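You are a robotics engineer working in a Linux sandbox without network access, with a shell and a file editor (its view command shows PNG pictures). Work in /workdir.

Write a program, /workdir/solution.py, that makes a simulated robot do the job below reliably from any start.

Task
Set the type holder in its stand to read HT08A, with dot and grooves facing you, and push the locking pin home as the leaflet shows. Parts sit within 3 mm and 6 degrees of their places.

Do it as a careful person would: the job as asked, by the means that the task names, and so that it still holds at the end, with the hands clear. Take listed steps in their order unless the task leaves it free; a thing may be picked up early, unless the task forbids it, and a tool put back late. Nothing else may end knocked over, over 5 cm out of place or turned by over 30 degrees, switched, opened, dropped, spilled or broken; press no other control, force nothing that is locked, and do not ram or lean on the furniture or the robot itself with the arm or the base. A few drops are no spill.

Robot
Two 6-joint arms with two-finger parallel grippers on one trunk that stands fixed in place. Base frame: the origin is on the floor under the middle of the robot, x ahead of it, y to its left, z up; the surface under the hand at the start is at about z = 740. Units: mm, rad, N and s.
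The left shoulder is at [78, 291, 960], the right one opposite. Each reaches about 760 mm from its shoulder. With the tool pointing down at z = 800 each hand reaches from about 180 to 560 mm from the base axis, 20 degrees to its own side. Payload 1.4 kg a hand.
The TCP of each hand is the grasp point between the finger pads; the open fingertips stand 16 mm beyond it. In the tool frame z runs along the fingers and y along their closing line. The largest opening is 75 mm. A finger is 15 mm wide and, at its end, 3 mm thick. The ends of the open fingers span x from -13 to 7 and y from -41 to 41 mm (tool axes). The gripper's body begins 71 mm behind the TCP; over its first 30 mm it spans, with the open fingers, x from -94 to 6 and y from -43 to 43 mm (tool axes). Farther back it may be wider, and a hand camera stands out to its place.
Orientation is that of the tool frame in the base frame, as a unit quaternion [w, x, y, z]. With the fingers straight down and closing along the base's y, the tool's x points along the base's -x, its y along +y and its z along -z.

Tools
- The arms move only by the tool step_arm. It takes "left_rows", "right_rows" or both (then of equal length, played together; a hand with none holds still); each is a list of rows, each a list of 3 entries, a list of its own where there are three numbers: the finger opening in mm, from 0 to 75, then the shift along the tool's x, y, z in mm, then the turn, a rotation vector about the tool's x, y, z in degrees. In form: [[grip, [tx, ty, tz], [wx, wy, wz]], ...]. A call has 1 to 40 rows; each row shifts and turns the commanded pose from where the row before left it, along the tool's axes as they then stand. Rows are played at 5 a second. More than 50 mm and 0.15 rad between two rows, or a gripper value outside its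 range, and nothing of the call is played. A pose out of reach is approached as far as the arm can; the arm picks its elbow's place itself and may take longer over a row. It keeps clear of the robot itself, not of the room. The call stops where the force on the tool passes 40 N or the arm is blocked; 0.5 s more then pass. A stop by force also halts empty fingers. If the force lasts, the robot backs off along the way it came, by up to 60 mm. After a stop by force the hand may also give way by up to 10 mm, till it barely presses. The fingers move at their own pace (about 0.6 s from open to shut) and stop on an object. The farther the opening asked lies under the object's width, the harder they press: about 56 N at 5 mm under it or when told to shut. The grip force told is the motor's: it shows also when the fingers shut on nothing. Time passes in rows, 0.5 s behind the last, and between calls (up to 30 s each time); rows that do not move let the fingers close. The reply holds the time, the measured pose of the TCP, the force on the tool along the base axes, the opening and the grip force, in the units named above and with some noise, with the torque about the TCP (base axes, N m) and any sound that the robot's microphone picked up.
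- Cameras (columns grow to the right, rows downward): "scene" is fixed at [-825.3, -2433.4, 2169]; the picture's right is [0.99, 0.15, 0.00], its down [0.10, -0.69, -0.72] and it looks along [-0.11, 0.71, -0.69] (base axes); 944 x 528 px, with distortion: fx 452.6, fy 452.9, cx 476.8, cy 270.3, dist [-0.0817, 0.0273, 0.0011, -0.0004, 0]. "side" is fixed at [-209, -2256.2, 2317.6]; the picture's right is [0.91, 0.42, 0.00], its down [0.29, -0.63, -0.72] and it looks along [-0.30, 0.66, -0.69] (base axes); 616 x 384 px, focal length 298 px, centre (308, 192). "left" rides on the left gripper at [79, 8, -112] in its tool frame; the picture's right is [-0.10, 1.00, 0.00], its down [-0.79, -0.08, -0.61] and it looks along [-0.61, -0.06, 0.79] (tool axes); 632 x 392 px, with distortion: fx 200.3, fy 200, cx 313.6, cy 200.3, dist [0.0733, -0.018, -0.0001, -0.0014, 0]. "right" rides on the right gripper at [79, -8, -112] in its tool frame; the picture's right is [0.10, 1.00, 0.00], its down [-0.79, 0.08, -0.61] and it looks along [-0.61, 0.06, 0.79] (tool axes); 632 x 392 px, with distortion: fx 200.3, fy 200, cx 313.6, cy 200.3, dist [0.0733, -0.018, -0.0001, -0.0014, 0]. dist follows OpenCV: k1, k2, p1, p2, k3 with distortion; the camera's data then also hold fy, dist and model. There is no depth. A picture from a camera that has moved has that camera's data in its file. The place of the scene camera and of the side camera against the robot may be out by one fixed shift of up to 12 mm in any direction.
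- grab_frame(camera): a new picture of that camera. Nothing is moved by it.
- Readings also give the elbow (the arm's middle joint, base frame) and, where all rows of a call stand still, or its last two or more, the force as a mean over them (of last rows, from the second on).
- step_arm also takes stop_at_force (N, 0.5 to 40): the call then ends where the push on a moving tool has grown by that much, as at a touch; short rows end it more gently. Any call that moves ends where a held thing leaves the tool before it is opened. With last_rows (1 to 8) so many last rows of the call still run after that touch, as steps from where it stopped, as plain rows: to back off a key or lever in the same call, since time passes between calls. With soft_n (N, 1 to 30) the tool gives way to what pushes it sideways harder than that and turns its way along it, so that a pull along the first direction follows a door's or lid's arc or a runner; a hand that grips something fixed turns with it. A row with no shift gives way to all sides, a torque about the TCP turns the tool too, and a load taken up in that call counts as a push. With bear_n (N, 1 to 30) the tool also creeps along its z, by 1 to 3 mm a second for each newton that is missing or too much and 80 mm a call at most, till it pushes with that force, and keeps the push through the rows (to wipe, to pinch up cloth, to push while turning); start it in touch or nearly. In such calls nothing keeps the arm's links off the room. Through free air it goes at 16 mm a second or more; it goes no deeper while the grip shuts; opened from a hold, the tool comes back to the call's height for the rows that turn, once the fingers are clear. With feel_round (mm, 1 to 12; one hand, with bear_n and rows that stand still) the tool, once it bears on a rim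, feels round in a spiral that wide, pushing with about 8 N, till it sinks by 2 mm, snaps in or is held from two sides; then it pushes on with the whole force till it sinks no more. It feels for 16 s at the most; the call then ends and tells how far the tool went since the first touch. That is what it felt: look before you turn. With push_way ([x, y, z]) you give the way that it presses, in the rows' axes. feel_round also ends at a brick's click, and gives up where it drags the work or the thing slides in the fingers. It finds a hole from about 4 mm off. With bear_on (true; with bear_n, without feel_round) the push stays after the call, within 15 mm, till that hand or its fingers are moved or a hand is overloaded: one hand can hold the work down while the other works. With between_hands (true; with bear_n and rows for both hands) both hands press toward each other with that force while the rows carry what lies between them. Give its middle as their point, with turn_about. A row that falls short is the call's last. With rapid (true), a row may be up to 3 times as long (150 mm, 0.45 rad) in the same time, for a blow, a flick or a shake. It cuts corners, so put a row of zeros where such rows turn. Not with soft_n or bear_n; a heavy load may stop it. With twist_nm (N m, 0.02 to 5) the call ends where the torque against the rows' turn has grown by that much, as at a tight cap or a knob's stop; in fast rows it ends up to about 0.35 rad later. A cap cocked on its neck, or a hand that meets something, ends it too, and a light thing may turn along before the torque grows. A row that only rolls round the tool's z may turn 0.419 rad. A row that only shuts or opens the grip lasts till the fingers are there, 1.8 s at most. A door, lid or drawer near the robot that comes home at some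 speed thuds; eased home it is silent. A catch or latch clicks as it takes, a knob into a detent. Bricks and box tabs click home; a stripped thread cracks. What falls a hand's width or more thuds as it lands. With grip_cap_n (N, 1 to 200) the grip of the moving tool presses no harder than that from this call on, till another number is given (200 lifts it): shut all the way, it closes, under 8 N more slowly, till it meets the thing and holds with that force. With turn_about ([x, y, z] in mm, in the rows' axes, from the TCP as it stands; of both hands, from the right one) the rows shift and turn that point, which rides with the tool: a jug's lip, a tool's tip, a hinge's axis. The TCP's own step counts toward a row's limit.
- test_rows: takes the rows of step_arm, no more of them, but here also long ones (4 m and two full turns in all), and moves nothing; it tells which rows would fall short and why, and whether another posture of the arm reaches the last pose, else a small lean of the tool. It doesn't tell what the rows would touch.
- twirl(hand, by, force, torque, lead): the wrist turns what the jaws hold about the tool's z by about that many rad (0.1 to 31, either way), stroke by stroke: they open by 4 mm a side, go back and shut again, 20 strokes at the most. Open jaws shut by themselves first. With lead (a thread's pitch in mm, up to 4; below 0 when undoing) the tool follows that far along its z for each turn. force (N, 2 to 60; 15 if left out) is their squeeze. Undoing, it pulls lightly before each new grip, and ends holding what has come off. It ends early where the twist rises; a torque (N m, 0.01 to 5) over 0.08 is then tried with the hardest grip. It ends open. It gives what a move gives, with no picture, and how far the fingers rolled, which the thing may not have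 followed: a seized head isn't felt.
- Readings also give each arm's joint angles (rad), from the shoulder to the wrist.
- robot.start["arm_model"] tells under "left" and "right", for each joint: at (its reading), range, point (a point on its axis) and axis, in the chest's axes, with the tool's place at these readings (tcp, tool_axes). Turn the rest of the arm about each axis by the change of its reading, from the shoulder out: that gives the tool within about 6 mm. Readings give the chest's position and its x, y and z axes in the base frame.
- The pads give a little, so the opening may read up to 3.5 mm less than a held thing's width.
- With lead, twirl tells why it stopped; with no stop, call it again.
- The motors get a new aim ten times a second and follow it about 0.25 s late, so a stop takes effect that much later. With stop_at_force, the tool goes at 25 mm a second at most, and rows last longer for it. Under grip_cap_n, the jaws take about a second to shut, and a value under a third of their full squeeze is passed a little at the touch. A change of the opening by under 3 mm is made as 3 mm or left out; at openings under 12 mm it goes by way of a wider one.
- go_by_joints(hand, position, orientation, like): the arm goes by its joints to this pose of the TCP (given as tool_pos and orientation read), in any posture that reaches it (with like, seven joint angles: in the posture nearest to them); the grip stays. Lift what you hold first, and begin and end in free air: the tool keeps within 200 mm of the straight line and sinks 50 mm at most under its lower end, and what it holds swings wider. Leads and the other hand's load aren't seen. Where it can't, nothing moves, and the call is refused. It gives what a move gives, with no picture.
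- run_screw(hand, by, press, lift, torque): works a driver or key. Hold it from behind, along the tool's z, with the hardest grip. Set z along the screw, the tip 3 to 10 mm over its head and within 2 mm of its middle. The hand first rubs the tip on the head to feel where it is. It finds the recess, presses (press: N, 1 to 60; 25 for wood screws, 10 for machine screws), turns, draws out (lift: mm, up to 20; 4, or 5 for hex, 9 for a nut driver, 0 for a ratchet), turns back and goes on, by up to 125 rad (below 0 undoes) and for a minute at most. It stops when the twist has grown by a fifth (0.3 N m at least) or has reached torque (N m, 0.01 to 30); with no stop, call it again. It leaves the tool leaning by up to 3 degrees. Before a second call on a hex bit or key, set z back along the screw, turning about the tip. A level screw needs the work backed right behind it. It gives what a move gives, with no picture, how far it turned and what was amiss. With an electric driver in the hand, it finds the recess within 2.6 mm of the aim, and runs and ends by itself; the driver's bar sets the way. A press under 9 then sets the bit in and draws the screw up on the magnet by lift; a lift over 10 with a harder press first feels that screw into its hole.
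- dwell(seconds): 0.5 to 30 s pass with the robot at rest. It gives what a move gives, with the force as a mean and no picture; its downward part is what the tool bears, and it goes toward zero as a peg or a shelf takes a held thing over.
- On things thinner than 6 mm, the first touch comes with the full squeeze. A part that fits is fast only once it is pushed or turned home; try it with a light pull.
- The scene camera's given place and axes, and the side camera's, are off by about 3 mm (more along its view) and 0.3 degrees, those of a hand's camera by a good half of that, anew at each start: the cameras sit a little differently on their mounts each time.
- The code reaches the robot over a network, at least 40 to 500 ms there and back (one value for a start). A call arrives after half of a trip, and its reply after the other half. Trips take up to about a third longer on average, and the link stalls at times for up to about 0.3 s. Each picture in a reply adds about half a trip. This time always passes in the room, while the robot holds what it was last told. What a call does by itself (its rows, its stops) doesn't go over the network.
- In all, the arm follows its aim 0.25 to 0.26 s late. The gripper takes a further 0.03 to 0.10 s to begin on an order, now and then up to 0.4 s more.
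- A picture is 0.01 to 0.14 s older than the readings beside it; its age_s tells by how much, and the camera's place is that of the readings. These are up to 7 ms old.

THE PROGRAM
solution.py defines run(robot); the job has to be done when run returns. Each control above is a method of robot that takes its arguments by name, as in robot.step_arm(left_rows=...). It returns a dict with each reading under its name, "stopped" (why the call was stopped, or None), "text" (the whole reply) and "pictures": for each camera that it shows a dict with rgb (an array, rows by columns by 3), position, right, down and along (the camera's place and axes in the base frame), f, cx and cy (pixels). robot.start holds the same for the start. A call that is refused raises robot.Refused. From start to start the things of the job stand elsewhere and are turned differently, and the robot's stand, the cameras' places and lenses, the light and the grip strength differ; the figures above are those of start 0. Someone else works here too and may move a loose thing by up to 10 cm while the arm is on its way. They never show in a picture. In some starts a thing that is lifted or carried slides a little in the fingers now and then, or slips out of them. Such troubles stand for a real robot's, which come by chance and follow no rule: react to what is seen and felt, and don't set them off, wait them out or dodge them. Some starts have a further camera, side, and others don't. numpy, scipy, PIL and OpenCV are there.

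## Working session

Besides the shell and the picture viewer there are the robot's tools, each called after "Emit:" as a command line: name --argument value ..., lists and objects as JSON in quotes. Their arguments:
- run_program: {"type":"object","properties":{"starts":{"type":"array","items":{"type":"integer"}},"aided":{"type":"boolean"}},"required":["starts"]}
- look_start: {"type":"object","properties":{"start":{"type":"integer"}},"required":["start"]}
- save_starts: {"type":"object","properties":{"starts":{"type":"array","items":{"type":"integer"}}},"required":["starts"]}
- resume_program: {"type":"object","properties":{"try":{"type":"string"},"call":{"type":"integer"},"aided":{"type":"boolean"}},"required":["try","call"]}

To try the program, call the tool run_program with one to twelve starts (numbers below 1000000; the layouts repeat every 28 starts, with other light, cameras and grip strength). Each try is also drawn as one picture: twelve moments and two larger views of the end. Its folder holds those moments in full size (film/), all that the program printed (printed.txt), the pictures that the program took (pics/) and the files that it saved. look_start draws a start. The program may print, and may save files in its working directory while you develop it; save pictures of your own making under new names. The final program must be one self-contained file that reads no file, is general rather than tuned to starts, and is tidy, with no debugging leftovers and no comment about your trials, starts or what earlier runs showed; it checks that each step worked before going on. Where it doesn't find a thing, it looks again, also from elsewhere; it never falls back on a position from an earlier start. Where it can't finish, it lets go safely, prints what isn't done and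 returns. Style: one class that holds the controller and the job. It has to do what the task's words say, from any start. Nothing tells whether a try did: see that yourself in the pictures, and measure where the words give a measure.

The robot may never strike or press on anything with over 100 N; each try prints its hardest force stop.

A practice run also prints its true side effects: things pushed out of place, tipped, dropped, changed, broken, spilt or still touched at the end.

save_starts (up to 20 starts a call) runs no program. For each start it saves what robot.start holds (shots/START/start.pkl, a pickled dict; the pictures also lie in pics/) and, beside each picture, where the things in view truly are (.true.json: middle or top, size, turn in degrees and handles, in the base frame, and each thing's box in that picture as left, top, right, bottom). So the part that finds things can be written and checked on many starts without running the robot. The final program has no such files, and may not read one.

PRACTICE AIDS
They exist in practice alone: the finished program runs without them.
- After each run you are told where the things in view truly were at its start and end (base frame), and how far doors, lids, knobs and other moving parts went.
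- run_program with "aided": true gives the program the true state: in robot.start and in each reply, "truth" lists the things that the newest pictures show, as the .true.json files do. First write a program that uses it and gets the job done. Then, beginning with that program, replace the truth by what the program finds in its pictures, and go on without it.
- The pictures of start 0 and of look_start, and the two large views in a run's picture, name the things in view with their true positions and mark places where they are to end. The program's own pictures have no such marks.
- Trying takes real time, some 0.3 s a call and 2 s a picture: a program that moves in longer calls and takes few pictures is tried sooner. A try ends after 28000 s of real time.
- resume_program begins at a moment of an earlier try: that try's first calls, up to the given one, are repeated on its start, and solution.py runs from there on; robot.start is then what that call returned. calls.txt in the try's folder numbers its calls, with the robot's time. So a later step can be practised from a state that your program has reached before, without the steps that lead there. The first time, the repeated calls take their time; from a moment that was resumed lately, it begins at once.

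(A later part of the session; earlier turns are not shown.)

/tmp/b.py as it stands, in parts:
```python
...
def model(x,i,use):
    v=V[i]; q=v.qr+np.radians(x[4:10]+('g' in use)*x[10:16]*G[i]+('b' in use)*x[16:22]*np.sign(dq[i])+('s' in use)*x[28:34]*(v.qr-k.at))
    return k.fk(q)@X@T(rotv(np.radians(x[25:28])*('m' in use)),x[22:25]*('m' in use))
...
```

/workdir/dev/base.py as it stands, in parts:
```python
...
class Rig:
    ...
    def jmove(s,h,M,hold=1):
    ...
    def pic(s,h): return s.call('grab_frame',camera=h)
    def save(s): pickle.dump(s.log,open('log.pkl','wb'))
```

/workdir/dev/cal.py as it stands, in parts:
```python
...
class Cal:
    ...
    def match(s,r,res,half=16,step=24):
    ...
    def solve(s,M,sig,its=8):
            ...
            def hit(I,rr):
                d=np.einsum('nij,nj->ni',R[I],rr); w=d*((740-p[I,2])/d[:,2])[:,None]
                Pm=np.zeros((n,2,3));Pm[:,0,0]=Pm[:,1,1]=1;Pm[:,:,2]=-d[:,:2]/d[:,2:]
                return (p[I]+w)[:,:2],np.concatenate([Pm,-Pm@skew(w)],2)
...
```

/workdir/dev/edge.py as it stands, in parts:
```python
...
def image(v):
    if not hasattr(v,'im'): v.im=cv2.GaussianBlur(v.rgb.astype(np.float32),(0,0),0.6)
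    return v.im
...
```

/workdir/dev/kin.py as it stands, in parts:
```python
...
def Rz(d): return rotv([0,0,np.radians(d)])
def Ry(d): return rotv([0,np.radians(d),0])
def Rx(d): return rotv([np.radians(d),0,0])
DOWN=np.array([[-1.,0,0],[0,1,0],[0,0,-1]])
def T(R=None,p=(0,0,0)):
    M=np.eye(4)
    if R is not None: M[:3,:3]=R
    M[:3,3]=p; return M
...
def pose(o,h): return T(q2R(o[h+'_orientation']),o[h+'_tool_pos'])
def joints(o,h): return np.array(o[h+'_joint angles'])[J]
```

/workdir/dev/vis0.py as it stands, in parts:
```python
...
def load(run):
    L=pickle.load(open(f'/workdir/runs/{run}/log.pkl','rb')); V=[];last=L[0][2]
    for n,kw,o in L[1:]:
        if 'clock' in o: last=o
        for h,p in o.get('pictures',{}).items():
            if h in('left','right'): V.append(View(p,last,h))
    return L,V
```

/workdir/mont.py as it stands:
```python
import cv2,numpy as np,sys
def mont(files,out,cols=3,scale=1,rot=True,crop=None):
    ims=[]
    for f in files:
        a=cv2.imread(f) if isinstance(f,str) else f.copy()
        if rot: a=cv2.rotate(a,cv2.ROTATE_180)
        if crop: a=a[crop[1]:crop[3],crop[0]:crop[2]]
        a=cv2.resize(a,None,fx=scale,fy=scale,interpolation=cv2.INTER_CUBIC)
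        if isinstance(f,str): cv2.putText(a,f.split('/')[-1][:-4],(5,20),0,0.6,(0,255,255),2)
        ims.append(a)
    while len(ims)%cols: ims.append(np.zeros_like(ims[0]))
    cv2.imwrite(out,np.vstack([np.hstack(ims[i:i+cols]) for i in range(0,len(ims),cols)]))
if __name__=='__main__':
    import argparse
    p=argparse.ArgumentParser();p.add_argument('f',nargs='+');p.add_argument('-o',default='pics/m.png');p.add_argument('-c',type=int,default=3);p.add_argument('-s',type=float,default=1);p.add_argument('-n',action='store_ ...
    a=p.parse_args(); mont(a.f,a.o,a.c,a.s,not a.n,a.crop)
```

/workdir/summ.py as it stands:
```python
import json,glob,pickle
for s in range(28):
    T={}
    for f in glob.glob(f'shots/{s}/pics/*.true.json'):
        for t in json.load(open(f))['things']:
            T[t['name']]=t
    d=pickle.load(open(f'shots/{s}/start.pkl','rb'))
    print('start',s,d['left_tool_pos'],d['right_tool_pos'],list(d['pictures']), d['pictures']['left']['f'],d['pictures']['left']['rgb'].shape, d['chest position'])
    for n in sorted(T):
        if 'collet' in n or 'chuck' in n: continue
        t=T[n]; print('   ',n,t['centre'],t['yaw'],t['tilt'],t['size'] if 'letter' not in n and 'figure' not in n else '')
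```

View /workdir/start0/pics/000_left.png

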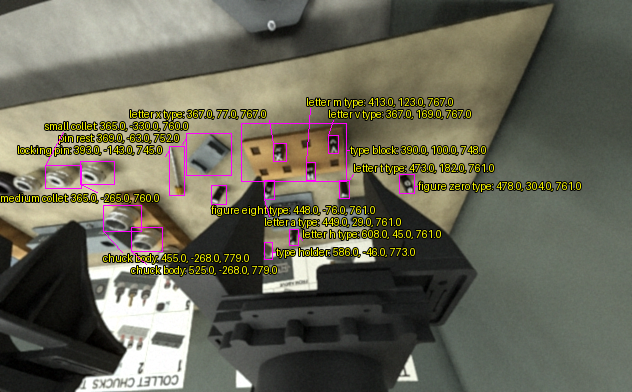

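```bash
cd /workdir; python3 -c "
import pickle,numpy as np
np.set_printoptions(precision=3,suppress=True,linewidth=170)
for s in (0,2):
    d=pickle.load(open(f'shots/{s}/start.pkl','rb'))
    print(list(d))
    for h in ('left','right'):
        for k,v in d['arm_model'][h].items(): print(h,k,v)
"; python3 summ.py | cut -c1-120 | tail -56; cat runs/010_start11/calls.txt | head -5; ls runs/010_start11
```

```text
['stopped', 'text', 'clock', 'left_tool_pos', 'left_orientation', 'left_ft_force', 'left_torque', 'left_width', 'left_grasp_force', 'left_joint angles', 'left_elbow', 'right_tool_pos', 'right_orientation', 'right_ft_force', 'right_torque', 'right_width', 'right_grasp_force', 'right_joint angles', 'right_elbow', 'chest position', 'chest axes', 'pictures', 'arm_model']
left at [0.48171, 0.16825, 0.0, 1.64934, 1.31685, 1.57952, 0.47159]
left range [[-2.58309, 3.01942], [-1.53589, 2.05949], [0.0, 0.0], [0.03491, 3.05433], [-1.53589, 1.53589], [0.03491, 3.10669], [-2.05949, 2.05949]]
left point [[60.0, 300.0, -40.9], [77.7, 290.7, 0.0], [77.7, 290.7, 0.0], [116.9, 270.2, 260.3], [340.4, 153.4, 258.6], [375.9, 134.9, 184.9], [341.3, 153.3, 149.3]]
left axis [[0.0, 0.0, -1.0], [0.4632, 0.8862, 0.0], [0.0, 0.0, 0.0], [0.4632, 0.8862, 0.0], [0.4632, 0.8862, 0.0], [0.8862, -0.4632, 0.0073], [-0.0105, -0.0044, 0.9999]]
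left slides [False, False, False, False, False, False, False]
left tcp [298.7, 154.3, 17.9]
left tool_axes [[-0.9999, 0.0101, -0.0105], [0.0101, 0.9999, 0.0045], [0.0105, 0.0044, -0.9999]]
right at [0.57544, 0.33475, 0.0, 1.43763, 1.36031, 1.56451, 0.56653]
right range [[-2.58309, 3.01942], [-1.53589, 2.05949], [0.0, 0.0], [0.03491, 3.05433], [-1.53589, 1.53589], [0.03491, 3.10669], [-2.05949, 2.05949]]
right point [[60.0, -300.0, -40.9], [76.8, -289.1, 0.0], [76.8, -289.1, 0.0], [149.5, -241.9, 249.3], [361.0, -104.7, 259.1], [394.7, -82.9, 185.4], [361.7, -104.0, 149.8]]
right axis [[0.0, 0.0, 1.0], [-0.5442, 0.839, 0.0], [0.0, 0.0, 0.0], [-0.5442, 0.839, 0.0], [-0.5442, 0.839, 0.0], [-0.8389, -0.5442, -0.0089], [0.004, 0.0101, -0.9999]]
right slides [False, False, False, False, False, False, False]
right tcp [318.2, -103.1, 18.6]
right tool_axes [[-1.0, -0.0089, -0.0041], [-0.0089, 0.9999, 0.0101], [0.004, 0.0101, -0.9999]]
['stopped', 'text', 'clock', 'left_tool_pos', 'left_orientation', 'left_ft_force', 'left_torque', 'left_width', 'left_grasp_force', 'left_joint angles', 'left_elbow', 'right_tool_pos', 'right_orientation', 'right_ft_force', 'right_torque', 'right_width', 'right_grasp_force', 'right_joint angles', 'right_elbow', 'chest position', 'chest axes', 'head pan, tilt', 'pictures', 'arm_model']
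left at [0.22846, 0.16354, 0.0, 1.5406, 1.431, 1.56957, 0.22078]
left range [[-2.58309, 3.01942], [-1.53589, 2.05949], [0.0, 0.0], [0.03491, 3.05433], [-1.53589, 1.53589], [0.03491, 3.10669], [-2.05949, 2.05949]]
left point [[60.0, 300.0, -40.9], [79.5, 295.4, 0.0], [79.5, 295.4, 0.0], [121.3, 285.7, 260.5], [365.6, 228.9, 287.4], [404.6, 219.9, 213.6], [366.3, 228.7, 178.1]]
left axis [[0.0, 0.0, -1.0], [0.2264, 0.974, 0.0], [0.0, 0.0, 0.0], [0.2264, 0.974, 0.0], [0.2264, 0.974, 0.0], [0.974, -0.2264, 0.0064], [-0.0059, 0.0027, 1.0]]
left slides [False, False, False, False, False, False, False]
left tcp [323.1, 228.7, 46.8]
left tool_axes [[-1.0, 0.0076, -0.006], [0.0076, 1.0, -0.0026], [0.0059, -0.0027, -1.0]]
right at [-0.47246, 0.08639, 0.0, 1.74899, 1.31022, 1.57778, -0.46496]
right range [[-2.58309, 3.01942], [-1.53589, 2.05949], [0.0, 0.0], [0.03491, 3.05433], [-1.53589, 1.53589], [0.03491, 3.10669], [-2.05949, 2.05949]]
right point [[60.0, -300.0, -40.9], [77.8, -309.1, 0.0], [77.8, -309.1, 0.0], [98.1, -319.4, 263.0], [322.7, -434.2, 256.8], [357.5, -452.0, 182.7], [322.1, -434.2, 147.5]]
right axis [[0.0, 0.0, 1.0], [0.455, 0.8905, 0.0], [0.0, 0.0, 0.0], [0.455, 0.8905, 0.0], [0.455, 0.8905, 0.0], [-0.8905, 0.455, 0.0041], [-0.0068, -0.0043, -1.0]]
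right slides [False, False, False, False, False, False, False]
right tcp [277.2, -434.5, 16.8]
right tool_axes [[-1.0, 0.0074, 0.0068], [0.0074, 1.0, -0.0044], [-0.0068, -0.0043, -1.0]]
    type holder [598.0, 356.0, 773.0] 170.0 0 [94.0, 27.0, 67.0]
start 24 [259.8, 90.9, 1013.6] [298.5, -149.7, 1010.8] ['scene', 'right', 'left', 'side'] 200.3 (392, 632, 3) [0.0, -0.2
    figure eight type [268.0, -2.0, 761.0] -42.0 0 
    figure zero type [264.0, 41.0, 761.0] -124.0 0 
    letter a type [551.0, 8.0, 761.0] 168.0 0 
    letter h type [346.0, 215.0, 761.0] -5.0 0 
    letter m type [363.0, 123.0, 767.0] -90.0 0 
    letter t type [420.0, 153.0, 761.0] -73.0 0 
    letter v type [317.0, 169.0, 767.0] -90.0 0 
    letter x type [317.0, 77.0, 767.0] -90.0 0 
    locking pin [307.0, -90.0, 745.0] -177.0 45 [108.0, 14.0, 14.0]
    pin rest [383.0, -92.0, 752.0] -102.0 0 [80.0, 40.0, 24.0]
    type block [340.0, 100.0, 748.0] -90.0 0 [176.0, 84.0, 16.0]
    type holder [514.0, -94.0, 773.0] 146.0 0 [94.0, 27.0, 67.0]
start 25 [325.5, 296.6, 1001.5] [269.2, -45.0, 978.5] ['scene', 'right', 'left', 'side'] 200.3 (392, 632, 3) [0.1, -0.0,
    figure eight type [359.0, 352.0, 761.0] -166.0 0 
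    figure zero type [295.0, 95.0, 761.0] -153.0 0 
    holder block [550.0, 252.0, 759.0] -90.0 0 [68.0, 68.0, 38.0]
    letter a type [311.0, 264.0, 761.0] 17.0 0 
    letter h type [359.0, 306.0, 761.0] -90.0 0 
    letter m type [413.0, 173.0, 767.0] -90.0 0 
    letter t type [486.0, 82.0, 769.0] 25.0 0 
    letter v type [367.0, 219.0, 767.0] -90.0 0 
    letter x type [367.0, 127.0, 767.0] -90.0 0 
    locking pin [544.0, -36.0, 745.0] -154.0 15 [108.0, 14.0, 14.0]
    pin rest [400.0, -45.0, 752.0] -90.0 0 [80.0, 40.0, 24.0]
    type block [390.0, 150.0, 748.0] -90.0 0 [176.0, 84.0, 16.0]
    type holder [547.0, 189.0, 769.0] 179.0 46 [94.0, 27.0, 67.0]
start 26 [279.9, 185.3, 1015.6] [268.1, -53.6, 978.5] ['scene', 'right', 'left', 'side'] 200.3 (392, 632, 3) [-0.0, -0.1
    figure eight type [275.0, -57.0, 761.0] -56.0 0 
    figure zero type [346.0, -44.0, 761.0] 99.0 0 
    holder block [500.0, 200.0, 759.0] -90.0 0 [68.0, 68.0, 38.0]
    letter a type [262.0, 70.0, 761.0] -83.0 0 
    letter h type [406.0, 217.0, 761.0] -168.0 0 
    letter m type [363.0, 123.0, 767.0] -90.0 0 
    letter t type [318.0, -164.0, 761.0] -82.0 0 
    letter v type [317.0, 169.0, 767.0] -90.0 0 
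    letter x type [317.0, 77.0, 767.0] -90.0 0 
    locking pin [429.0, -91.0, 745.0] -39.0 135 [108.0, 14.0, 14.0]
    pin rest [388.0, -161.0, 752.0] -120.0 0 [80.0, 40.0, 24.0]
    type block [340.0, 100.0, 748.0] -90.0 0 [176.0, 84.0, 16.0]
    type holder [400.0, 300.0, 773.0] -164.0 0 [94.0, 27.0, 67.0]
start 27 [315.9, 110.3, 978.4] [304.6, -140.2, 1021.0] ['scene', 'right', 'left', 'side'] 200.3 (392, 632, 3) [0.1, 0.1,
    figure eight type [633.0, 109.0, 761.0] -109.0 0 
    figure zero type [402.0, -46.0, 761.0] 108.0 0 
    holder block [600.0, 200.0, 759.0] -90.0 0 [68.0, 68.0, 38.0]
    letter a type [525.0, 182.0, 761.0] 95.0 0 
    letter h type [344.0, -57.0, 761.0] -154.0 0 
    letter m type [463.0, 123.0, 767.0] -90.0 0 
    letter t type [413.0, -126.0, 761.0] 26.0 0 
    letter v type [417.0, 169.0, 767.0] -90.0 0 
    letter x type [417.0, 77.0, 767.0] -90.0 0 
    locking pin [494.0, -160.0, 745.0] 26.0 15 [108.0, 14.0, 14.0]
    pin rest [488.0, -77.0, 752.0] -119.0 0 [80.0, 40.0, 24.0]
    type block [440.0, 100.0, 748.0] -90.0 0 [176.0, 84.0, 16.0]
    type holder [349.0, 41.0, 773.0] -112.0 0 [94.0, 27.0, 67.0]
1 3.0 s step_arm
2 6.0 s step_arm
3 6.0 s grab_frame
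4 9.0 s step_arm
5 9.1 s grab_frame
cal.pkl
calls.txt
film
film.png
log.pkl
pics
printed.txt
solution.py
```

```bash
mkdir -p /workdir/src && cd /workdir/src && cat > a_geom.py <<'EOF'
"""Sets the type holder in its stand to read HT08A and locks it with the pin."""
from types import SimpleNamespace as Record

import cv2
import numpy as np
from scipy import ndimage, sparse
from scipy.spatial import cKDTree
from scipy.spatial.transform import Rotation

TABLE = 740.0
SHOULDER_Z = 960.0
HANDS = ("left", "right")
EX, EY, EZ = np.eye(3)


# ---------------------------------------------------------------- frames

def unit(v):
    v = np.asarray(v, float)
    return v / (np.linalg.norm(v, axis=-1, keepdims=True) + 1e-12)


def norm(v):
    return np.linalg.norm(v, axis=-1)


def shift(x=0.0, y=0.0, z=0.0):
    x, y, z = np.broadcast_arrays(x, y, z)
    M = np.zeros(x.shape + (4, 4)) + np.eye(4)
    M[..., 0, 3], M[..., 1, 3], M[..., 2, 3] = x, y, z
    return M


def spin(axis, angle):
    """Turn(s) by angle (rad) about coordinate axis 0, 1 or 2."""
    angle = np.asarray(angle, float)
    i, j = (axis + 1) % 3, (axis + 2) % 3
    M = np.zeros(angle.shape + (4, 4)) + np.eye(4)
    M[..., i, i] = M[..., j, j] = np.cos(angle)
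    M[..., j, i] = np.sin(angle)
    M[..., i, j] = -np.sin(angle)
    return M


def rx(degrees):
    return spin(0, np.radians(degrees))


def ry(degrees):
    return spin(1, np.radians(degrees))


def rz(degrees):
    return spin(2, np.radians(degrees))


def frame(R, p=(0, 0, 0)):
    M = np.eye(4)
    M[:3, :3], M[:3, 3] = R, p
    return M


def axes_frame(axes, p):
    u, _, v = np.linalg.svd(np.array(axes, float).T)
    return frame(u @ v, p)


def rotation(vector):
    return cv2.Rodrigues(np.array(vector, float).reshape(3, 1))[0]


def rotation_vector(R):
    return Rotation.from_matrix(R[..., :3, :3]).as_rotvec()


def angle_between(A, B):
    """Degrees of turn between frames."""
    trace = np.sum(A[..., :3, :3] * B[..., :3, :3], axis=(-1, -2))
    return np.degrees(np.arccos(np.clip((trace - 1) / 2, -1, 1)))


def inv(M):
    return np.linalg.inv(M)


def apply(M, P):
    return np.asarray(P, float) @ np.swapaxes(M[..., :3, :3], -1, -2) + (
        M[:3, 3] if M.ndim == 2 else M[..., None, :3, 3])


def twisted(M, x):
    """M shifted by x[:3] and turned about its own origin by x[3:], both in base axes."""
    return frame(rotation(x[3:6]) @ M[:3, :3], M[:3, 3] + x[:3])


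def twist_between(A, B):
    return np.r_[B[:3, 3] - A[:3, 3], rotation_vector(B[:3, :3] @ A[:3, :3].T)]


def skew(w):
    return np.cross(np.eye(3), w[..., None, :])


# ---------------------------------------------------------------- the arms

JOINT_AXES = (2, 1, 1, 1, 0, 2)


def arm_geometry(model):
    """Link offsets and joint ranges of an arm; every joint is zero with the arm straight up."""
    used = [0, 1, 3, 4, 5, 6]
    point = np.array(model["point"])[used] + SHOULDER_Z * EZ
    axis = unit(np.array(model["axis"])[used])
    tool = axes_frame(model["tool_axes"], np.array(model["tcp"]) + SHOULDER_Z * EZ)
    wrist = point[4] + axis[4] * ((point[5] - point[4]) @ axis[4])
    lengths = norm(np.diff(np.vstack([point[1:4], wrist]), axis=0))
    links = [np.r_[point[0, :2], point[1, 2]], norm((point[1] - point[0])[:2]) * EX,
             *(lengths[:, None] * EZ), 0 * EZ, -apply(inv(tool), wrist)]
    arm = Record(links=np.array(links), limits=np.tile([-9.0, 9.0], (6, 1)))
    q = solve_joints(arm, tool)[0]
    sign = np.sign(np.sum(joint_axes(link_frames(arm, q)) * axis, axis=1))
    play = np.array(model["range"])[used] - np.array(model["at"])[used, None]
    arm.limits = np.sort(q[:, None] + sign[:, None] * play, axis=1)
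    return arm


def link_frames(arm, q):
    """The frames of the six joints and of the tool."""
    M, frames = np.eye(4), []
    for i, axis in enumerate(JOINT_AXES):
        M = M @ shift(*arm.links[i]) @ spin(axis, q[..., i])
        frames.append(M)
    return np.stack(frames + [M @ shift(*arm.links[6])], axis=-3)


def tool_pose(arm, q):
    return link_frames(arm, q)[..., 6, :, :]


def joint_axes(frames):
    return np.stack([frames[..., i, :3, a] for i, a in enumerate(JOINT_AXES)], axis=-2)


def jacobian(frames, point):
    axes = joint_axes(frames)
    return np.vstack([np.cross(axes, point - frames[:6, :3, 3]).T, axes.T])


def solve_joints(arm, M):
    """Joint angles for tool pose(s) M and their margin (rad) to the limits, < 0 out of reach."""
    wrist = M[..., :3, 3] - M[..., :3, :3] @ arm.links[6] - arm.links[0]
    turn = np.arctan2(wrist[..., 1], wrist[..., 0])
    R = spin(2, -turn) @ M
    pitch = np.arctan2(R[..., 0, 2], R[..., 2, 2]) % (2 * np.pi)
    upper, fore, hand = arm.links[2:5, 2]
    out = norm(wrist[..., :2]) - arm.links[1, 0] - hand * np.sin(pitch)
    up = wrist[..., 2] - hand * np.cos(pitch)
    cosine = (out ** 2 + up ** 2 - upper ** 2 - fore ** 2) / (2 * upper * fore)
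    elbow = np.arccos(np.clip(cosine, -1, 1))
    shoulder = np.arctan2(out, up) - np.arctan2(fore * np.sin(elbow), upper + fore * np.cos(elbow))
    q = np.stack([turn, shoulder, elbow, pitch - shoulder - elbow,
                  -np.arcsin(np.clip(R[..., 1, 2], -1, 1)),
                  np.arctan2(R[..., 1, 0], R[..., 1, 1])], axis=-1)
    margin = np.minimum(q - arm.limits[:, 0], arm.limits[:, 1] - q).min(axis=-1)
    return q, np.minimum(margin, np.minimum(elbow - 0.25, 4 * (0.97 - cosine)))


def gravity_load(frames):
    """Rough torque (N m) of the arm's weight on each joint."""
    p = frames[:, :3, 3]
    masses = [(1.5, (p[1] + p[2]) / 2, 2), (1.0, (p[2] + p[3]) / 2, 3), (0.4, p[3], 4),
              (0.4, p[4], 5), (0.9, apply(frames[6], [-30, 0, -95]), 6)]
    axes = joint_axes(frames)
    return sum(9.81e-3 * kg * np.sum(np.cross(at - p[:6], -EZ) * axes, axis=1) * (np.arange(6) < n)
               for kg, at, n in masses)


def read_pose(reply, hand):
    w, x, y, z = reply[hand + "_orientation"]
    return frame(Rotation.from_quat([x, y, z, w]).as_matrix(), reply[hand + "_tool_pos"])
EOF
cd /workdir && python3 - <<'EOF'
import sys,pickle;sys.path.insert(0,'src')
from a_geom import *
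np.set_printoptions(precision=3,suppress=True,linewidth=170)
for s in (0,2,9):
    d=pickle.load(open(f'shots/{s}/start.pkl','rb'))
    for h in HANDS:
        a=arm_geometry(d['arm_model'][h]); print(a.links.ravel(),a.limits.T)
        M=read_pose(d,h);q,m=solve_joints(a,M);print(q,m,d[h+'_joint angles'],np.abs(tool_pose(a,q)-M).max())
a=arm_geometry(d['arm_model']['left']);b=arm_geometry(d['arm_model']['right'])
# holder front/back grip: tool tilt about base x
for st in [(420,50),(470,50),(470,100),(470,150),(520,50),(520,100),(570,50),(570,150)]:
    out=[]
    for arm in (a,b):
      for yaw in (90,-90):
        t=np.arange(-60,61,5)
        M=shift(*st,806)@rx(t)@rz(yaw)@ry(180)
        m=solve_joints(arm,M)[1]; ok=t[m>.05]; out.append((ok.min(),ok.max()) if len(ok) else None)
      t=np.arange(-60,81,5)
      M=shift(*st,836)@ry(-t)@ry(180)
      m=solve_joints(arm,M)[1]; ok=t[m>.05]; out.append(('fwd',ok.min(),ok.max()) if len(ok) else None)
    print(st,[tuple(map(str,o)) if o else None for o in out])
EOF
```

```text
[ 60.    300.    960.     19.994   0.      0.      0.      0.    264.032   0.      0.    252.185   0.      0.     73.99    0.      0.      0.     43.996  -0.048 166.262] [[-3.019 -1.536 -0.205 -1.296 -1.536 -2.059]
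 [ 2.583  2.06   2.814  1.776  1.536  2.06 ]]
[-0.482  0.169  1.409  1.558 -0.01  -0.472] 0.21826767581256834 [0.482, 0.168, 0.0, 1.649, 1.316, 1.58, 0.471] 1.1368683772161603e-13
[  60.    -300.     960.      20.026    0.       0.       0.       0.     263.939    0.       0.     252.294    0.       0.      74.054    0.       0.       0.
   44.045   -0.004  166.278] [[-2.583 -1.536 -0.205 -1.295 -1.536 -2.059]
 [ 3.019  2.059  2.814  1.776  1.536  2.06 ]]
[ 0.575  0.335  1.197  1.601 -0.006  0.567] 0.17537439746613903 [0.576, 0.335, 0.0, 1.438, 1.36, 1.564, 0.567] 3.410605131648481e-13
[ 60.    300.    960.     20.035   0.      0.      0.      0.    264.011   0.      0.    252.255   0.      0.     74.055   0.      0.      0.     43.992  -0.038 166.288] [[-3.019 -1.536 -0.205 -1.296 -1.536 -2.06 ]
 [ 2.583  2.059  2.814  1.776  1.536  2.059]]
[-0.228  0.163  1.301  1.67   0.003 -0.22 ] 0.10569051720589662 [0.229, 0.164, 0.0, 1.541, 1.431, 1.569, 0.222] 5.684341886080802e-14
[  60.    -300.     960.      19.991    0.       0.       0.       0.     263.983    0.       0.     252.315    0.       0.      73.939    0.       0.       0.
   44.013   -0.069  166.366] [[-2.583 -1.536 -0.205 -1.296 -1.536 -2.059]
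 [ 3.02   2.059  2.815  1.776  1.536  2.06 ]]
[-0.472  0.085  1.511  1.549  0.008 -0.466] 0.22711790040828306 [-0.473, 0.087, 0.0, 1.749, 1.311, 1.578, -0.464] 1.1368683772161603e-13
[ 60.    300.    960.     20.016   0.      0.      0.      0.    264.      0.      0.    252.249   0.      0.     74.014   0.      0.      0.     44.082  -0.065 166.264] [[-3.019 -1.536 -0.205 -1.296 -1.536 -2.059]
 [ 2.583  2.06   2.814  1.776  1.536  2.06 ]]
[-0.038 -0.074  1.552  1.657  0.008 -0.03 ] 0.11887777259611454 [0.038, -0.073, 0.0, 1.792, 1.417, 1.564, 0.031] 3.410605131648481e-13
[  60.    -300.     960.      20.056    0.       0.       0.       0.     263.999    0.       0.     252.251    0.       0.      74.05     0.       0.       0.
   44.006    0.025  166.246] [[-2.583 -1.536 -0.205 -1.296 -1.536 -2.06 ]
 [ 3.019  2.059  2.815  1.776  1.536  2.059]]
[ 0.852  0.468  1.009  1.658 -0.002  0.842] 0.11754830675837002 [0.852, 0.468, 0.0, 1.25, 1.417, 1.569, 0.841] 9.769962616701378e-15
(420, 50) [('-60', '-20'), ('-60', '20'), ('fwd', '-10', '80'), ('5', '60'), None, ('fwd', '10', '80')]
(470, 50) [('-60', '-10'), ('-60', '5'), ('fwd', '5', '80'), ('20', '60'), None, ('fwd', '20', '80')]
(470, 100) [('-60', '10'), ('-60', '20'), ('fwd', '-5', '80'), ('30', '60'), None, ('fwd', '30', '80')]
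(470, 150) [('-60', '20'), ('-60', '30'), ('fwd', '-5', '80'), ('40', '60'), None, ('fwd', '45', '80')]
(520, 50) [('-60', '0'), ('-60', '-15'), ('fwd', '15', '80'), ('35', '60'), None, ('fwd', '30', '80')]
(520, 100) [('-60', '15'), ('-60', '0'), ('fwd', '10', '80'), ('45', '60'), None, ('fwd', '40', '80')]
(570, 50) [('-60', '-20'), ('-60', '-40'), ('fwd', '25', '80'), ('55', '60'), None, ('fwd', '40', '80')]
(570, 150) [('-60', '0'), ('-60', '-20'), ('fwd', '15', '80'), None, None, ('fwd', '65', '80')]
```

```bash
cd /workdir; cat > dev/exp.py <<'EOF'
from base import *
def run(robot):
    a=Rig(robot); t=time.time()
    a.jmove('right',T(DOWN,[330,-200,1030]))
    P=np.array([400,20,880])
    for roll in (0,90,-90):
        R=Rx(-90)@Rz(90)@DOWN@Rz(roll) if 0 else np.array([[0,0,1],[-1,0,0],[0,-1,0.]]).T@Rz(roll)
        print(np.linalg.det(R),R[:,2])
        a.jmove('right',T(DOWN,[330,-200,1030]))
        if a.jmove('left',T(R,P+[0,0,0]),4) is None: continue
        for g in (75,14):
            a.g['left']=g; a.play('left',[a.cmd['left']]*5)
            for M in (T(Rz(90)@Ry(-15)@DOWN,[400,10,985]),T(Rz(90)@Ry(-20)@DOWN,[355,30,1005]),T(Rz(90)@Ry(-20)@DOWN,[445,30,1005]),T(Rz(90)@Ry(-25)@DOWN,[400,80,1060])):
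                if a.jmove('right',M,4) is not None: a.pic('right')
            a.pic('left')
    a.save(); print(time.time()-t)
EOF
python3 - <<'EOF'
import numpy as np
R=np.array([[0,0,1],[-1,0,0],[0,-1,0.]]).T; print(R,np.linalg.det(R))
EOF
```

```text
[[ 0. -1.  0.]
 [ 0.  0. -1.]
 [ 1.  0.  0.]] 1.0
```

Emit:
run_program --starts '[11]' --aided true

```text
start 11: the program ran to its end; ended at 19 s after 13 calls; force stops 0; side effects: none; picture: runs/011_start11/film.png
truly, at the start (base frame, mm): type holder middle [246.0, 131.0, 773.0], turned -101.0 degrees; figure eight type middle [392.0, 35.0, 761.0], turned 123.0 degrees; letter a type middle [576.0, 87.0, 761.0], turned 143.0 degrees; letter h type middle [309.0, 288.0, 761.0], turned 126.0 degrees; figure zero type middle [441.0, 230.0, 761.0], turned -141.0 degrees; letter t type middle [549.0, 4.0, 761.0], turned -138.0 degrees; locking pin middle [281.0, -115.0, 745.0], turned -4.0 degrees; pin rest middle [350.0, -45.0, 752.0], turned -90.0 degrees; letter v type middle [317.0, 219.0, 767.0], turned -90.0 degrees; letter x type middle [317.0, 127.0, 767.0], turned -90.0 degrees; letter m type middle [363.0, 173.0, 767.0], turned -90.0 degrees; medium collet middle [315.0, -215.0, 760.0], turned -90.0 degrees; type block middle [340.0, 150.0, 748.0], turned -90.0 degrees; chuck body middle [405.0, -218.0, 779.0], turned -90.0 degrees; small collet middle [315.0, -280.0, 760.0], turned -90.0 degrees; chuck body middle [475.0, -218.0, 779.0], turned -90.0 degrees
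truly, at the end (base frame, mm): type holder middle [246.0, 131.0, 773.0], turned -101.0 degrees; figure eight type middle [392.0, 35.0, 761.0], turned 123.0 degrees; letter a type middle [576.0, 87.0, 761.0], turned 143.0 degrees; letter h type middle [309.0, 288.0, 761.0], turned 126.0 degrees; letter t type middle [549.0, 4.0, 761.0], turned -138.0 degrees; locking pin middle [281.0, -115.0, 745.0], turned -4.0 degrees; pin rest middle [350.0, -45.0, 752.0], turned -90.0 degrees; letter x type middle [317.0, 127.0, 767.0], turned -90.0 degrees; letter m type middle [363.0, 173.0, 767.0], turned -90.0 degrees; type block middle [340.0, 150.0, 748.0], turned -90.0 degrees; letter v type middle [317.0, 219.0, 767.0], turned -90.0 degrees; chuck body middle [405.0, -218.0, 779.0], turned -90.0 degrees; chuck body middle [475.0, -218.0, 779.0], turned -90.0 degrees; holder block middle [500.0, 250.0, 759.0], turned -90.0 degrees; chuck block middle [475.0, -218.0, 755.0], turned -90.0 degrees; medium collet middle [315.0, -215.0, 760.0], turned -90.0 degrees
unreachable [ 330. -200. 1030.]
1.0 [ 0. -1.  0.]
unreachable [ 330. -200. 1030.]
unreachable [400.  20. 880.]
1.0 [ 0. -1.  0.]
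unreachable [ 330. -200. 1030.]
unreachable [ 445.   30. 1005.]
unreachable [ 400.   80. 1060.]
unreachable [ 445.   30. 1005.]
unreachable [ 400.   80. 1060.]
1.0 [ 0. -1.  0.]
unreachable [ 330. -200. 1030.]
unreachable [400.  20. 880.]
7.030212879180908
```

```bash
cd /workdir; python3 mont.py runs/011_start11/pics/*.png -c 2 -s 1.2 -n; ls runs/011_start11/pics
```

```text
000_left.json
000_left.png
000_right.json
000_right.png
000_scene.json
000_scene.png
000_side.json
000_side.png
006_right.json
006_right.png
008_right.json
008_right.png
009_left.json
009_left.png
013_right.json
013_right.png
015_right.json
015_right.png
016_left.json
016_left.pngTraceback (most recent call last):
  File "/workdir/mont.py", line 16, in <module>
    a=p.parse_args(); mont(a.f,a.o,a.c,a.s,not a.n,a.crop)
                      ~~~~^^^^^^^^^^^^^^^^^^^^^^^^^^^^^^^^
  File "/workdir/mont.py", line 12, in mont
    cv2.imwrite(out,np.vstack([np.hstack(ims[i:i+cols]) for i in range(0,len(ims),cols)]))
                               ~~~~~~~~~^^^^^^^^^^^^^^^
    return _nx.concatenate(arrs, 1, dtype=dtype, casting=casting)
           ~~~~~~~~~~~~~~~^^^^^^^^^^^^^^^^^^^^^^^^^^^^^^^^^^^^^^^
ValueError: all the input array dimensions except for the concatenation axis must match exactly, but along dimension 0, the array at index 0 has size 634 and the array at index 1 has size 461
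```

View /workdir/pics/m.png

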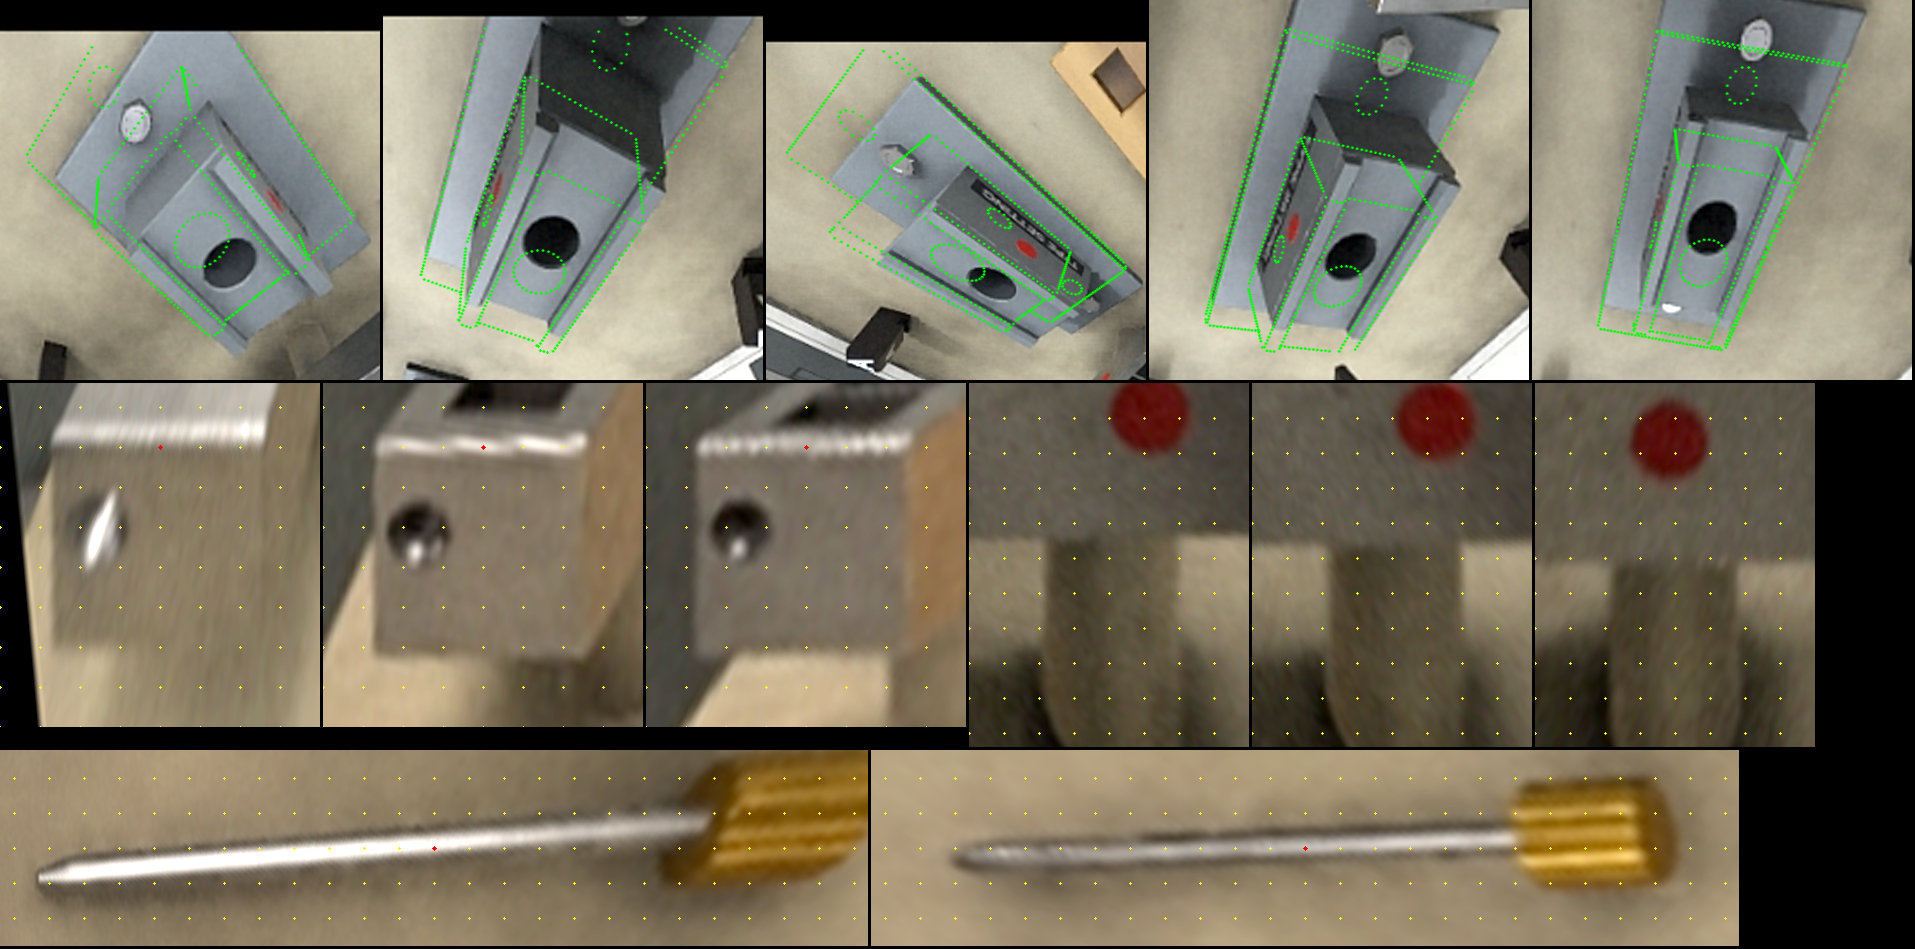

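```bash
cd /workdir; P=runs/011_start11/pics; python3 mont.py $P/006*.png $P/008*.png $P/009*.png $P/013*.png $P/015*.png $P/016*.png -c 3 -s 1 -n
```

```text
(no output)
```

View /workdir/pics/m.png

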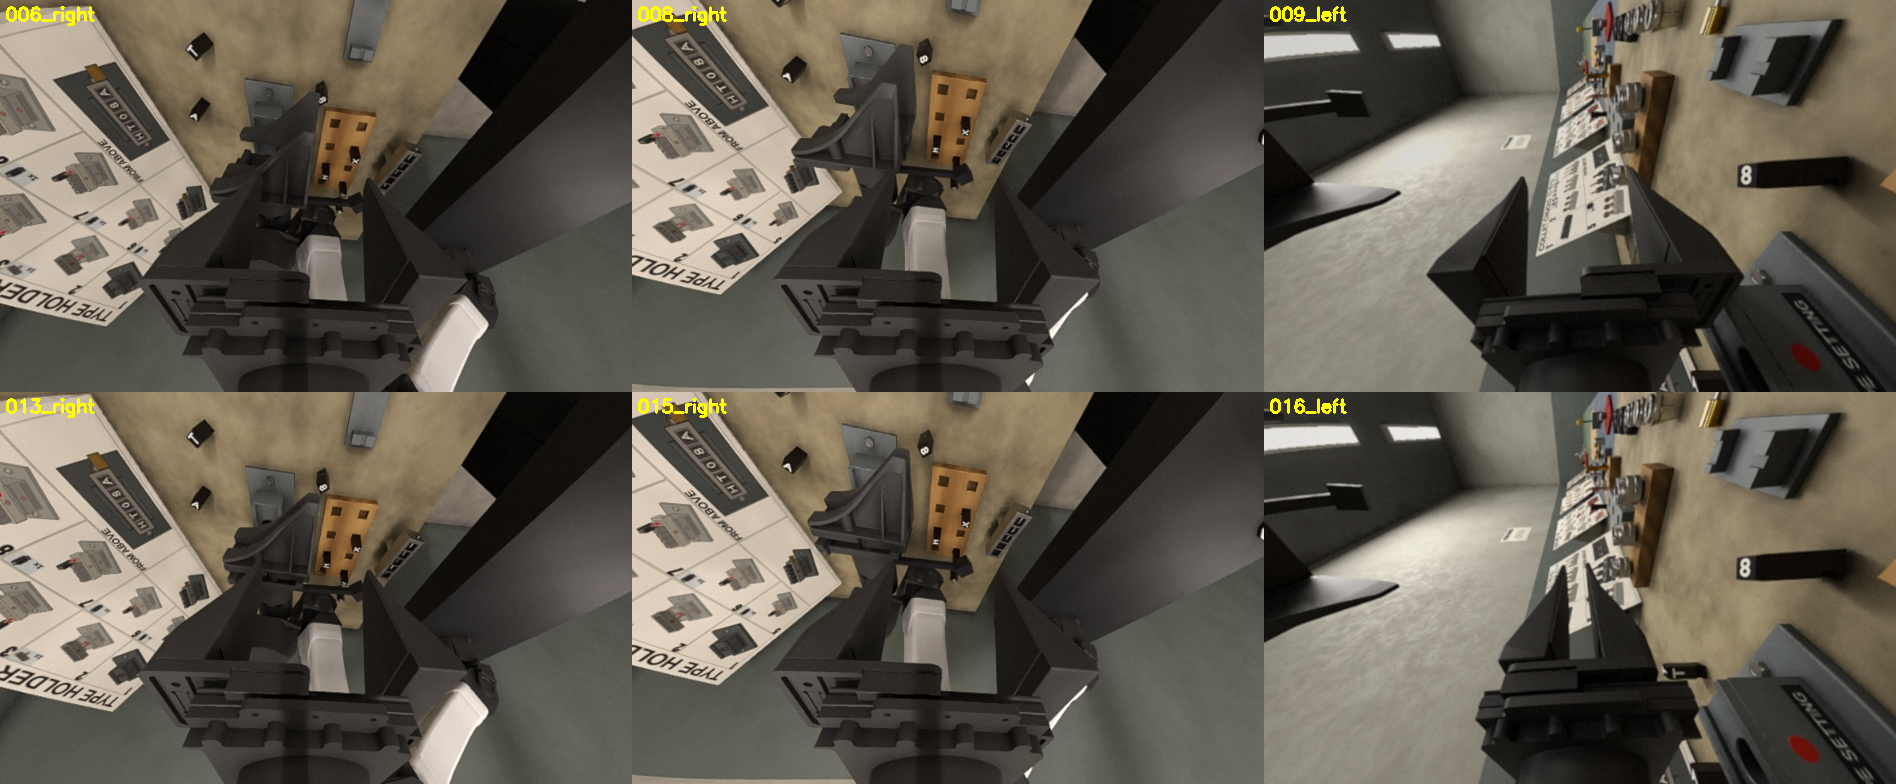

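```bash
cd /workdir/src && cat > b_cam.py <<'EOF'


# ---------------------------------------------------------------- cameras

def camera_pose(picture):
    return axes_frame([picture["right"], picture["down"], picture["along"]], picture["position"])


def lens_of(picture):
    return Record(f=np.array([picture["f"], picture.get("fy", picture["f"])]),
                  centre=np.array([picture["cx"], picture["cy"]]),
                  dist=list(picture.get("dist", [0] * 5))[:4], size=picture["rgb"].shape[1::-1])


def distort(lens, x, y):
    k1, k2, p1, p2 = lens.dist
    r2 = x * x + y * y
    gain = 1 + r2 * (k1 + k2 * r2)
    return (x * gain + 2 * p1 * x * y + p2 * (r2 + 2 * x * x),
            y * gain + 2 * p2 * x * y + p1 * (r2 + 2 * y * y))


def to_pixels(lens, Q):
    """Pixels of points in the camera's frame; far outside the picture if it can't see them."""
    z = np.maximum(Q[..., 2], 1e-3)
    x, y = np.clip(Q[..., 0] / z, -9, 9), np.clip(Q[..., 1] / z, -9, 9)
    uv = np.stack(distort(lens, x, y), axis=-1) * lens.f + lens.centre
    uv[(z < 1) | (x * x + y * y > 3.6)] = -1000
    return uv.astype(np.float32)


def project(view, P):
    return to_pixels(view.lens, (P - view.pose[:3, 3]) @ view.pose[:3, :3])


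def to_rays(lens, uv):
    target = (np.asarray(uv, float) - lens.centre) / lens.f
    xy = target.copy()
    for _ in range(8):
        xy += 0.9 * (target - np.stack(distort(lens, xy[..., 0], xy[..., 1]), axis=-1))
    return np.concatenate([xy, np.ones(xy.shape[:-1] + (1,))], axis=-1)


def rays(view, uv):
    return unit(to_rays(view.lens, uv) @ view.pose[:3, :3].T)


def at_height(view, uv, z):
    d = rays(view, uv)
    return view.pose[:3, 3] + d * ((z - view.pose[2, 3]) / np.minimum(d[..., 2], -1e-3))[..., None]


def sample(image, uv, how=cv2.INTER_LINEAR):
    """Picture values at any array of pixel places; 0 outside."""
    flat = np.asarray(uv, np.float32).reshape(-1, 2)
    padded = np.zeros((len(flat) // 512 * 512 + 512, 2), np.float32)
    padded[:len(flat)] = flat
    values = cv2.remap(image, padded.reshape(-1, 512, 2), None, how)
    return values.reshape((-1,) + image.shape[2:])[:len(flat)].reshape(uv.shape[:-1] + image.shape[2:])


def lookup(mask, uv):
    return sample(mask, uv, cv2.INTER_NEAREST)


def blur(image, sigma):
    return cv2.GaussianBlur(np.asarray(image, np.float32), (0, 0), sigma)


def erode(mask, size):
    return cv2.erode(mask.astype(np.uint8), np.ones((size, size), np.uint8))


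def dilate(mask, size):
    return cv2.dilate(mask.astype(np.uint8), np.ones((size, size), np.uint8))


def peak_offset(before, peak, after):
    return 0.5 * (before - after) / (before - 2 * peak + after - 1e-9)


# ---------------------------------------------------------------- self-calibration
# An arm's errors: joint offsets, camera mount, sag under load and backlash, six numbers each.

ERROR_SPREAD = np.r_[np.radians([2.0] * 6), [1.2] * 3, np.radians([0.2] * 3),
                     np.radians([0.01, 0.2, 0.2, 1, 1, 1]), np.radians([0.1] * 6)]
JOINT_SCATTER = np.radians([0.06, 0.06, 0.06, 0.12, 0.12, 0.12])


def joint_error(arm, load, lag):
    return arm.errors[:6] + arm.errors[12:18] * load + arm.errors[18:] * lag


def true_mount(arm):
    return arm.mount @ frame(rotation(arm.errors[9:12]), arm.errors[6:9])


def place_view(arm, view):
    """Puts the view where the arm's errors say; gives the derivatives by them and by the joints."""
    frames = link_frames(arm, view.q + joint_error(arm, view.load, view.lag) + view.scatter)
    view.tool = frames[6]
    view.pose = view.tool @ true_mount(arm)
    by_joint = jacobian(frames, view.pose[:3, 3])
    by_mount = np.kron(np.eye(2), view.pose[:3, :3])
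    return np.hstack([by_joint, by_mount, by_joint * view.load, by_joint * view.lag]), by_joint


def match_table(views, reach, cell, step, half=16):
    """Rows (view, view, ray, ray) that meet on the same spot of the table's mottled top."""
    x, y = np.meshgrid(np.arange(120, 750, cell), np.arange(-330, 470, cell), indexing="ij")
    ground = np.stack([x, y, np.full_like(x, TABLE)], axis=-1).astype(np.float32)

    def flattened(view):
        uv = project(view, ground)
        eye = view.pose[:3, 3]
        mask = (lookup(view.table, uv) * (norm(ground - eye) < 2.2 * (eye[2] - TABLE))).astype(np.float32)
        shade = sample(view.shade, uv) * mask
        fine, coarse = (blur(shade, s) / (blur(mask, s) + 1e-4) for s in (0.8, 4))
        return np.clip(fine - coarse, -0.04, 0.04) * mask, cv2.blur(mask, (2 * half + 1,) * 2)

    flat = [flattened(view) for view in views]
    rim, matches = half + reach, [np.zeros((0, 8))]
    for i, (texture, cover) in enumerate(flat):
        spots = rim + step * np.argwhere(cover[rim:-rim:step, rim:-rim:step] > 0.8)
        for j in range(i + 1, len(views)):
            pairs = []
            for a, b in spots[flat[j][1][spots[:, 0], spots[:, 1]] > 0.6]:
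                score = cv2.matchTemplate(flat[j][0][a - rim:a + rim + 1, b - rim:b + rim + 1],
                                          texture[a - half:a + half + 1, b - half:b + half + 1],
                                          cv2.TM_CCORR_NORMED)
                _, best, _, (v, u) = cv2.minMaxLoc(score)
                if best > 0.65 and 0 < u < 2 * reach and 0 < v < 2 * reach:
                    moved = [u + peak_offset(*score[u - 1:u + 2, v]) - reach,
                             v + peak_offset(*score[u, v - 1:v + 2]) - reach, 0]
                    pairs.append([ground[a, b], ground[a, b] + cell * np.array(moved)])
            if pairs:
                seen = [apply(inv(views[k].pose), P) for k, P in zip((i, j), np.swapaxes(pairs, 0, 1))]
                matches.append(np.c_[np.tile([i, j], (len(pairs), 1)), seen[0], seen[1]])
    return np.vstack(matches)


def adjust_errors(arms, views, matches, sigma):
    """Fits the arms' errors to the matches; gives the miss (mm) of each match."""
    n, count = len(matches), len(views)
    first, second = matches[:, 0].astype(int), matches[:, 1].astype(int)
    prior = 1 / np.r_[ERROR_SPREAD, ERROR_SPREAD, np.tile(JOINT_SCATTER, count)] ** 2
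    columns = np.c_[first[:, None] * 6 + np.arange(6), second[:, None] * 6 + np.arange(6)]
    for _ in range(8):
        chain = np.zeros((6 * count, len(prior)))
        for i, view in enumerate(views):
            rows, k = slice(6 * i, 6 * i + 6), 24 * HANDS.index(view.hand)
            chain[rows, k:k + 24], chain[rows, 48 + 6 * i:54 + 6 * i] = place_view(arms[view.hand], view)
        poses = np.array([view.pose for view in views])

        def landing(index, ray):
            d = np.einsum("nij,nj->ni", poses[index, :3, :3], ray)
            way = d * ((TABLE - poses[index, 2, 3]) / d[:, 2])[:, None]
            along = np.eye(2, 3) - (d[:, :2] / d[:, 2:])[:, :, None] * EZ
            return (poses[index, :3, 3] + way)[:, :2], np.concatenate([along, -along @ skew(way)], axis=2)

        (a, Ja), (b, Jb) = landing(first, matches[:, 2:5]), landing(second, matches[:, 5:8])
        height = (poses[first, 2, 3] + poses[second, 2, 3] - 2 * TABLE)[:, None]
        scale = 540 / height / sigma
        miss = (a - b) * scale
        J = np.concatenate([Ja, -Jb], axis=2) * scale[:, :, None]
        J[:, :, [2, 8]] -= (miss / height)[:, :, None]
        J = sparse.csr_matrix((J.ravel(), (np.repeat(np.arange(2 * n), 12), np.repeat(columns, 2, 0).ravel())),
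                              shape=(2 * n, 6 * count))
        weight = np.repeat(1 / (1 + norm(miss) ** 2), 2)
        x = np.concatenate([arms[hand].errors for hand in HANDS] + [view.scatter for view in views])
        H = chain.T @ (J.T @ sparse.diags(weight) @ J).toarray() @ chain + np.diag(prior)
        x -= np.linalg.solve(H, chain.T @ (J.T @ (weight * miss.ravel())) + prior * x)
        arms["left"].errors, arms["right"].errors = x[:24], x[24:48]
        for view, scatter in zip(views, x[48:].reshape(-1, 6)):
            view.scatter = scatter
    for view in views:
        place_view(arms[view.hand], view)
    return norm(miss) * sigma
EOF
cat > /workdir/dev/tmp1.py <<'EOF'
import sys;sys.path.insert(0,'/workdir/dev')
from rect import *
L,V=load('010_start11'); c=Cal(L[0][2],V); c.run()
pickle.dump(c.par,open('/workdir/dev/par11.pkl','wb'))
EOF
cd /workdir; time python3 dev/tmp1.py
```

```text
1456 [0.89 1.53 2.6 ]
6425 [0.61 1.16 2.29]
10914 [0.59 1.17 2.13]
left off [-0.05  0.16  0.16  0.84  0.61  1.07] mount [ 0.98  0.65 -0.52] [-0.13  0.2   0.07] sag [ 0.    0.01 -0.01  0.4  -0.25  1.54] back [-0.08  0.    0.01 -0.04 -0.11 -0.06]
left off [0.04 0.08 0.21 0.05 0.03 0.19] mount [0.41 0.15 0.16] [0.03 0.12 0.15] sag [0.01 0.01 0.04 0.06 0.13 0.64] back [0.01 0.01 0.02 0.02 0.03 0.02]
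right off [ 0.43  0.1   0.58  0.63  0.9  -1.86] mount [0.02 0.2  1.96] [-0.1  -0.03 -0.05] sag [ 0.    0.   -0.03  0.06  0.41 -0.33] back [-0.02 -0.14 -0.12 -0.04  0.01 -0.02]
right off [0.03 0.17 0.42 0.09 0.06 0.19] mount [0.42 0.23 0.25] [0.05 0.12 0.15] sag [0.01 0.01 0.07 0.11 0.22 0.8 ] back [0.02 0.03 0.03 0.05 0.05 0.04]
e [0.07 0.07 0.04 0.09 0.11 0.12]
real	0m15.791s
user	0m15.303s
sys	0m1.459s
```

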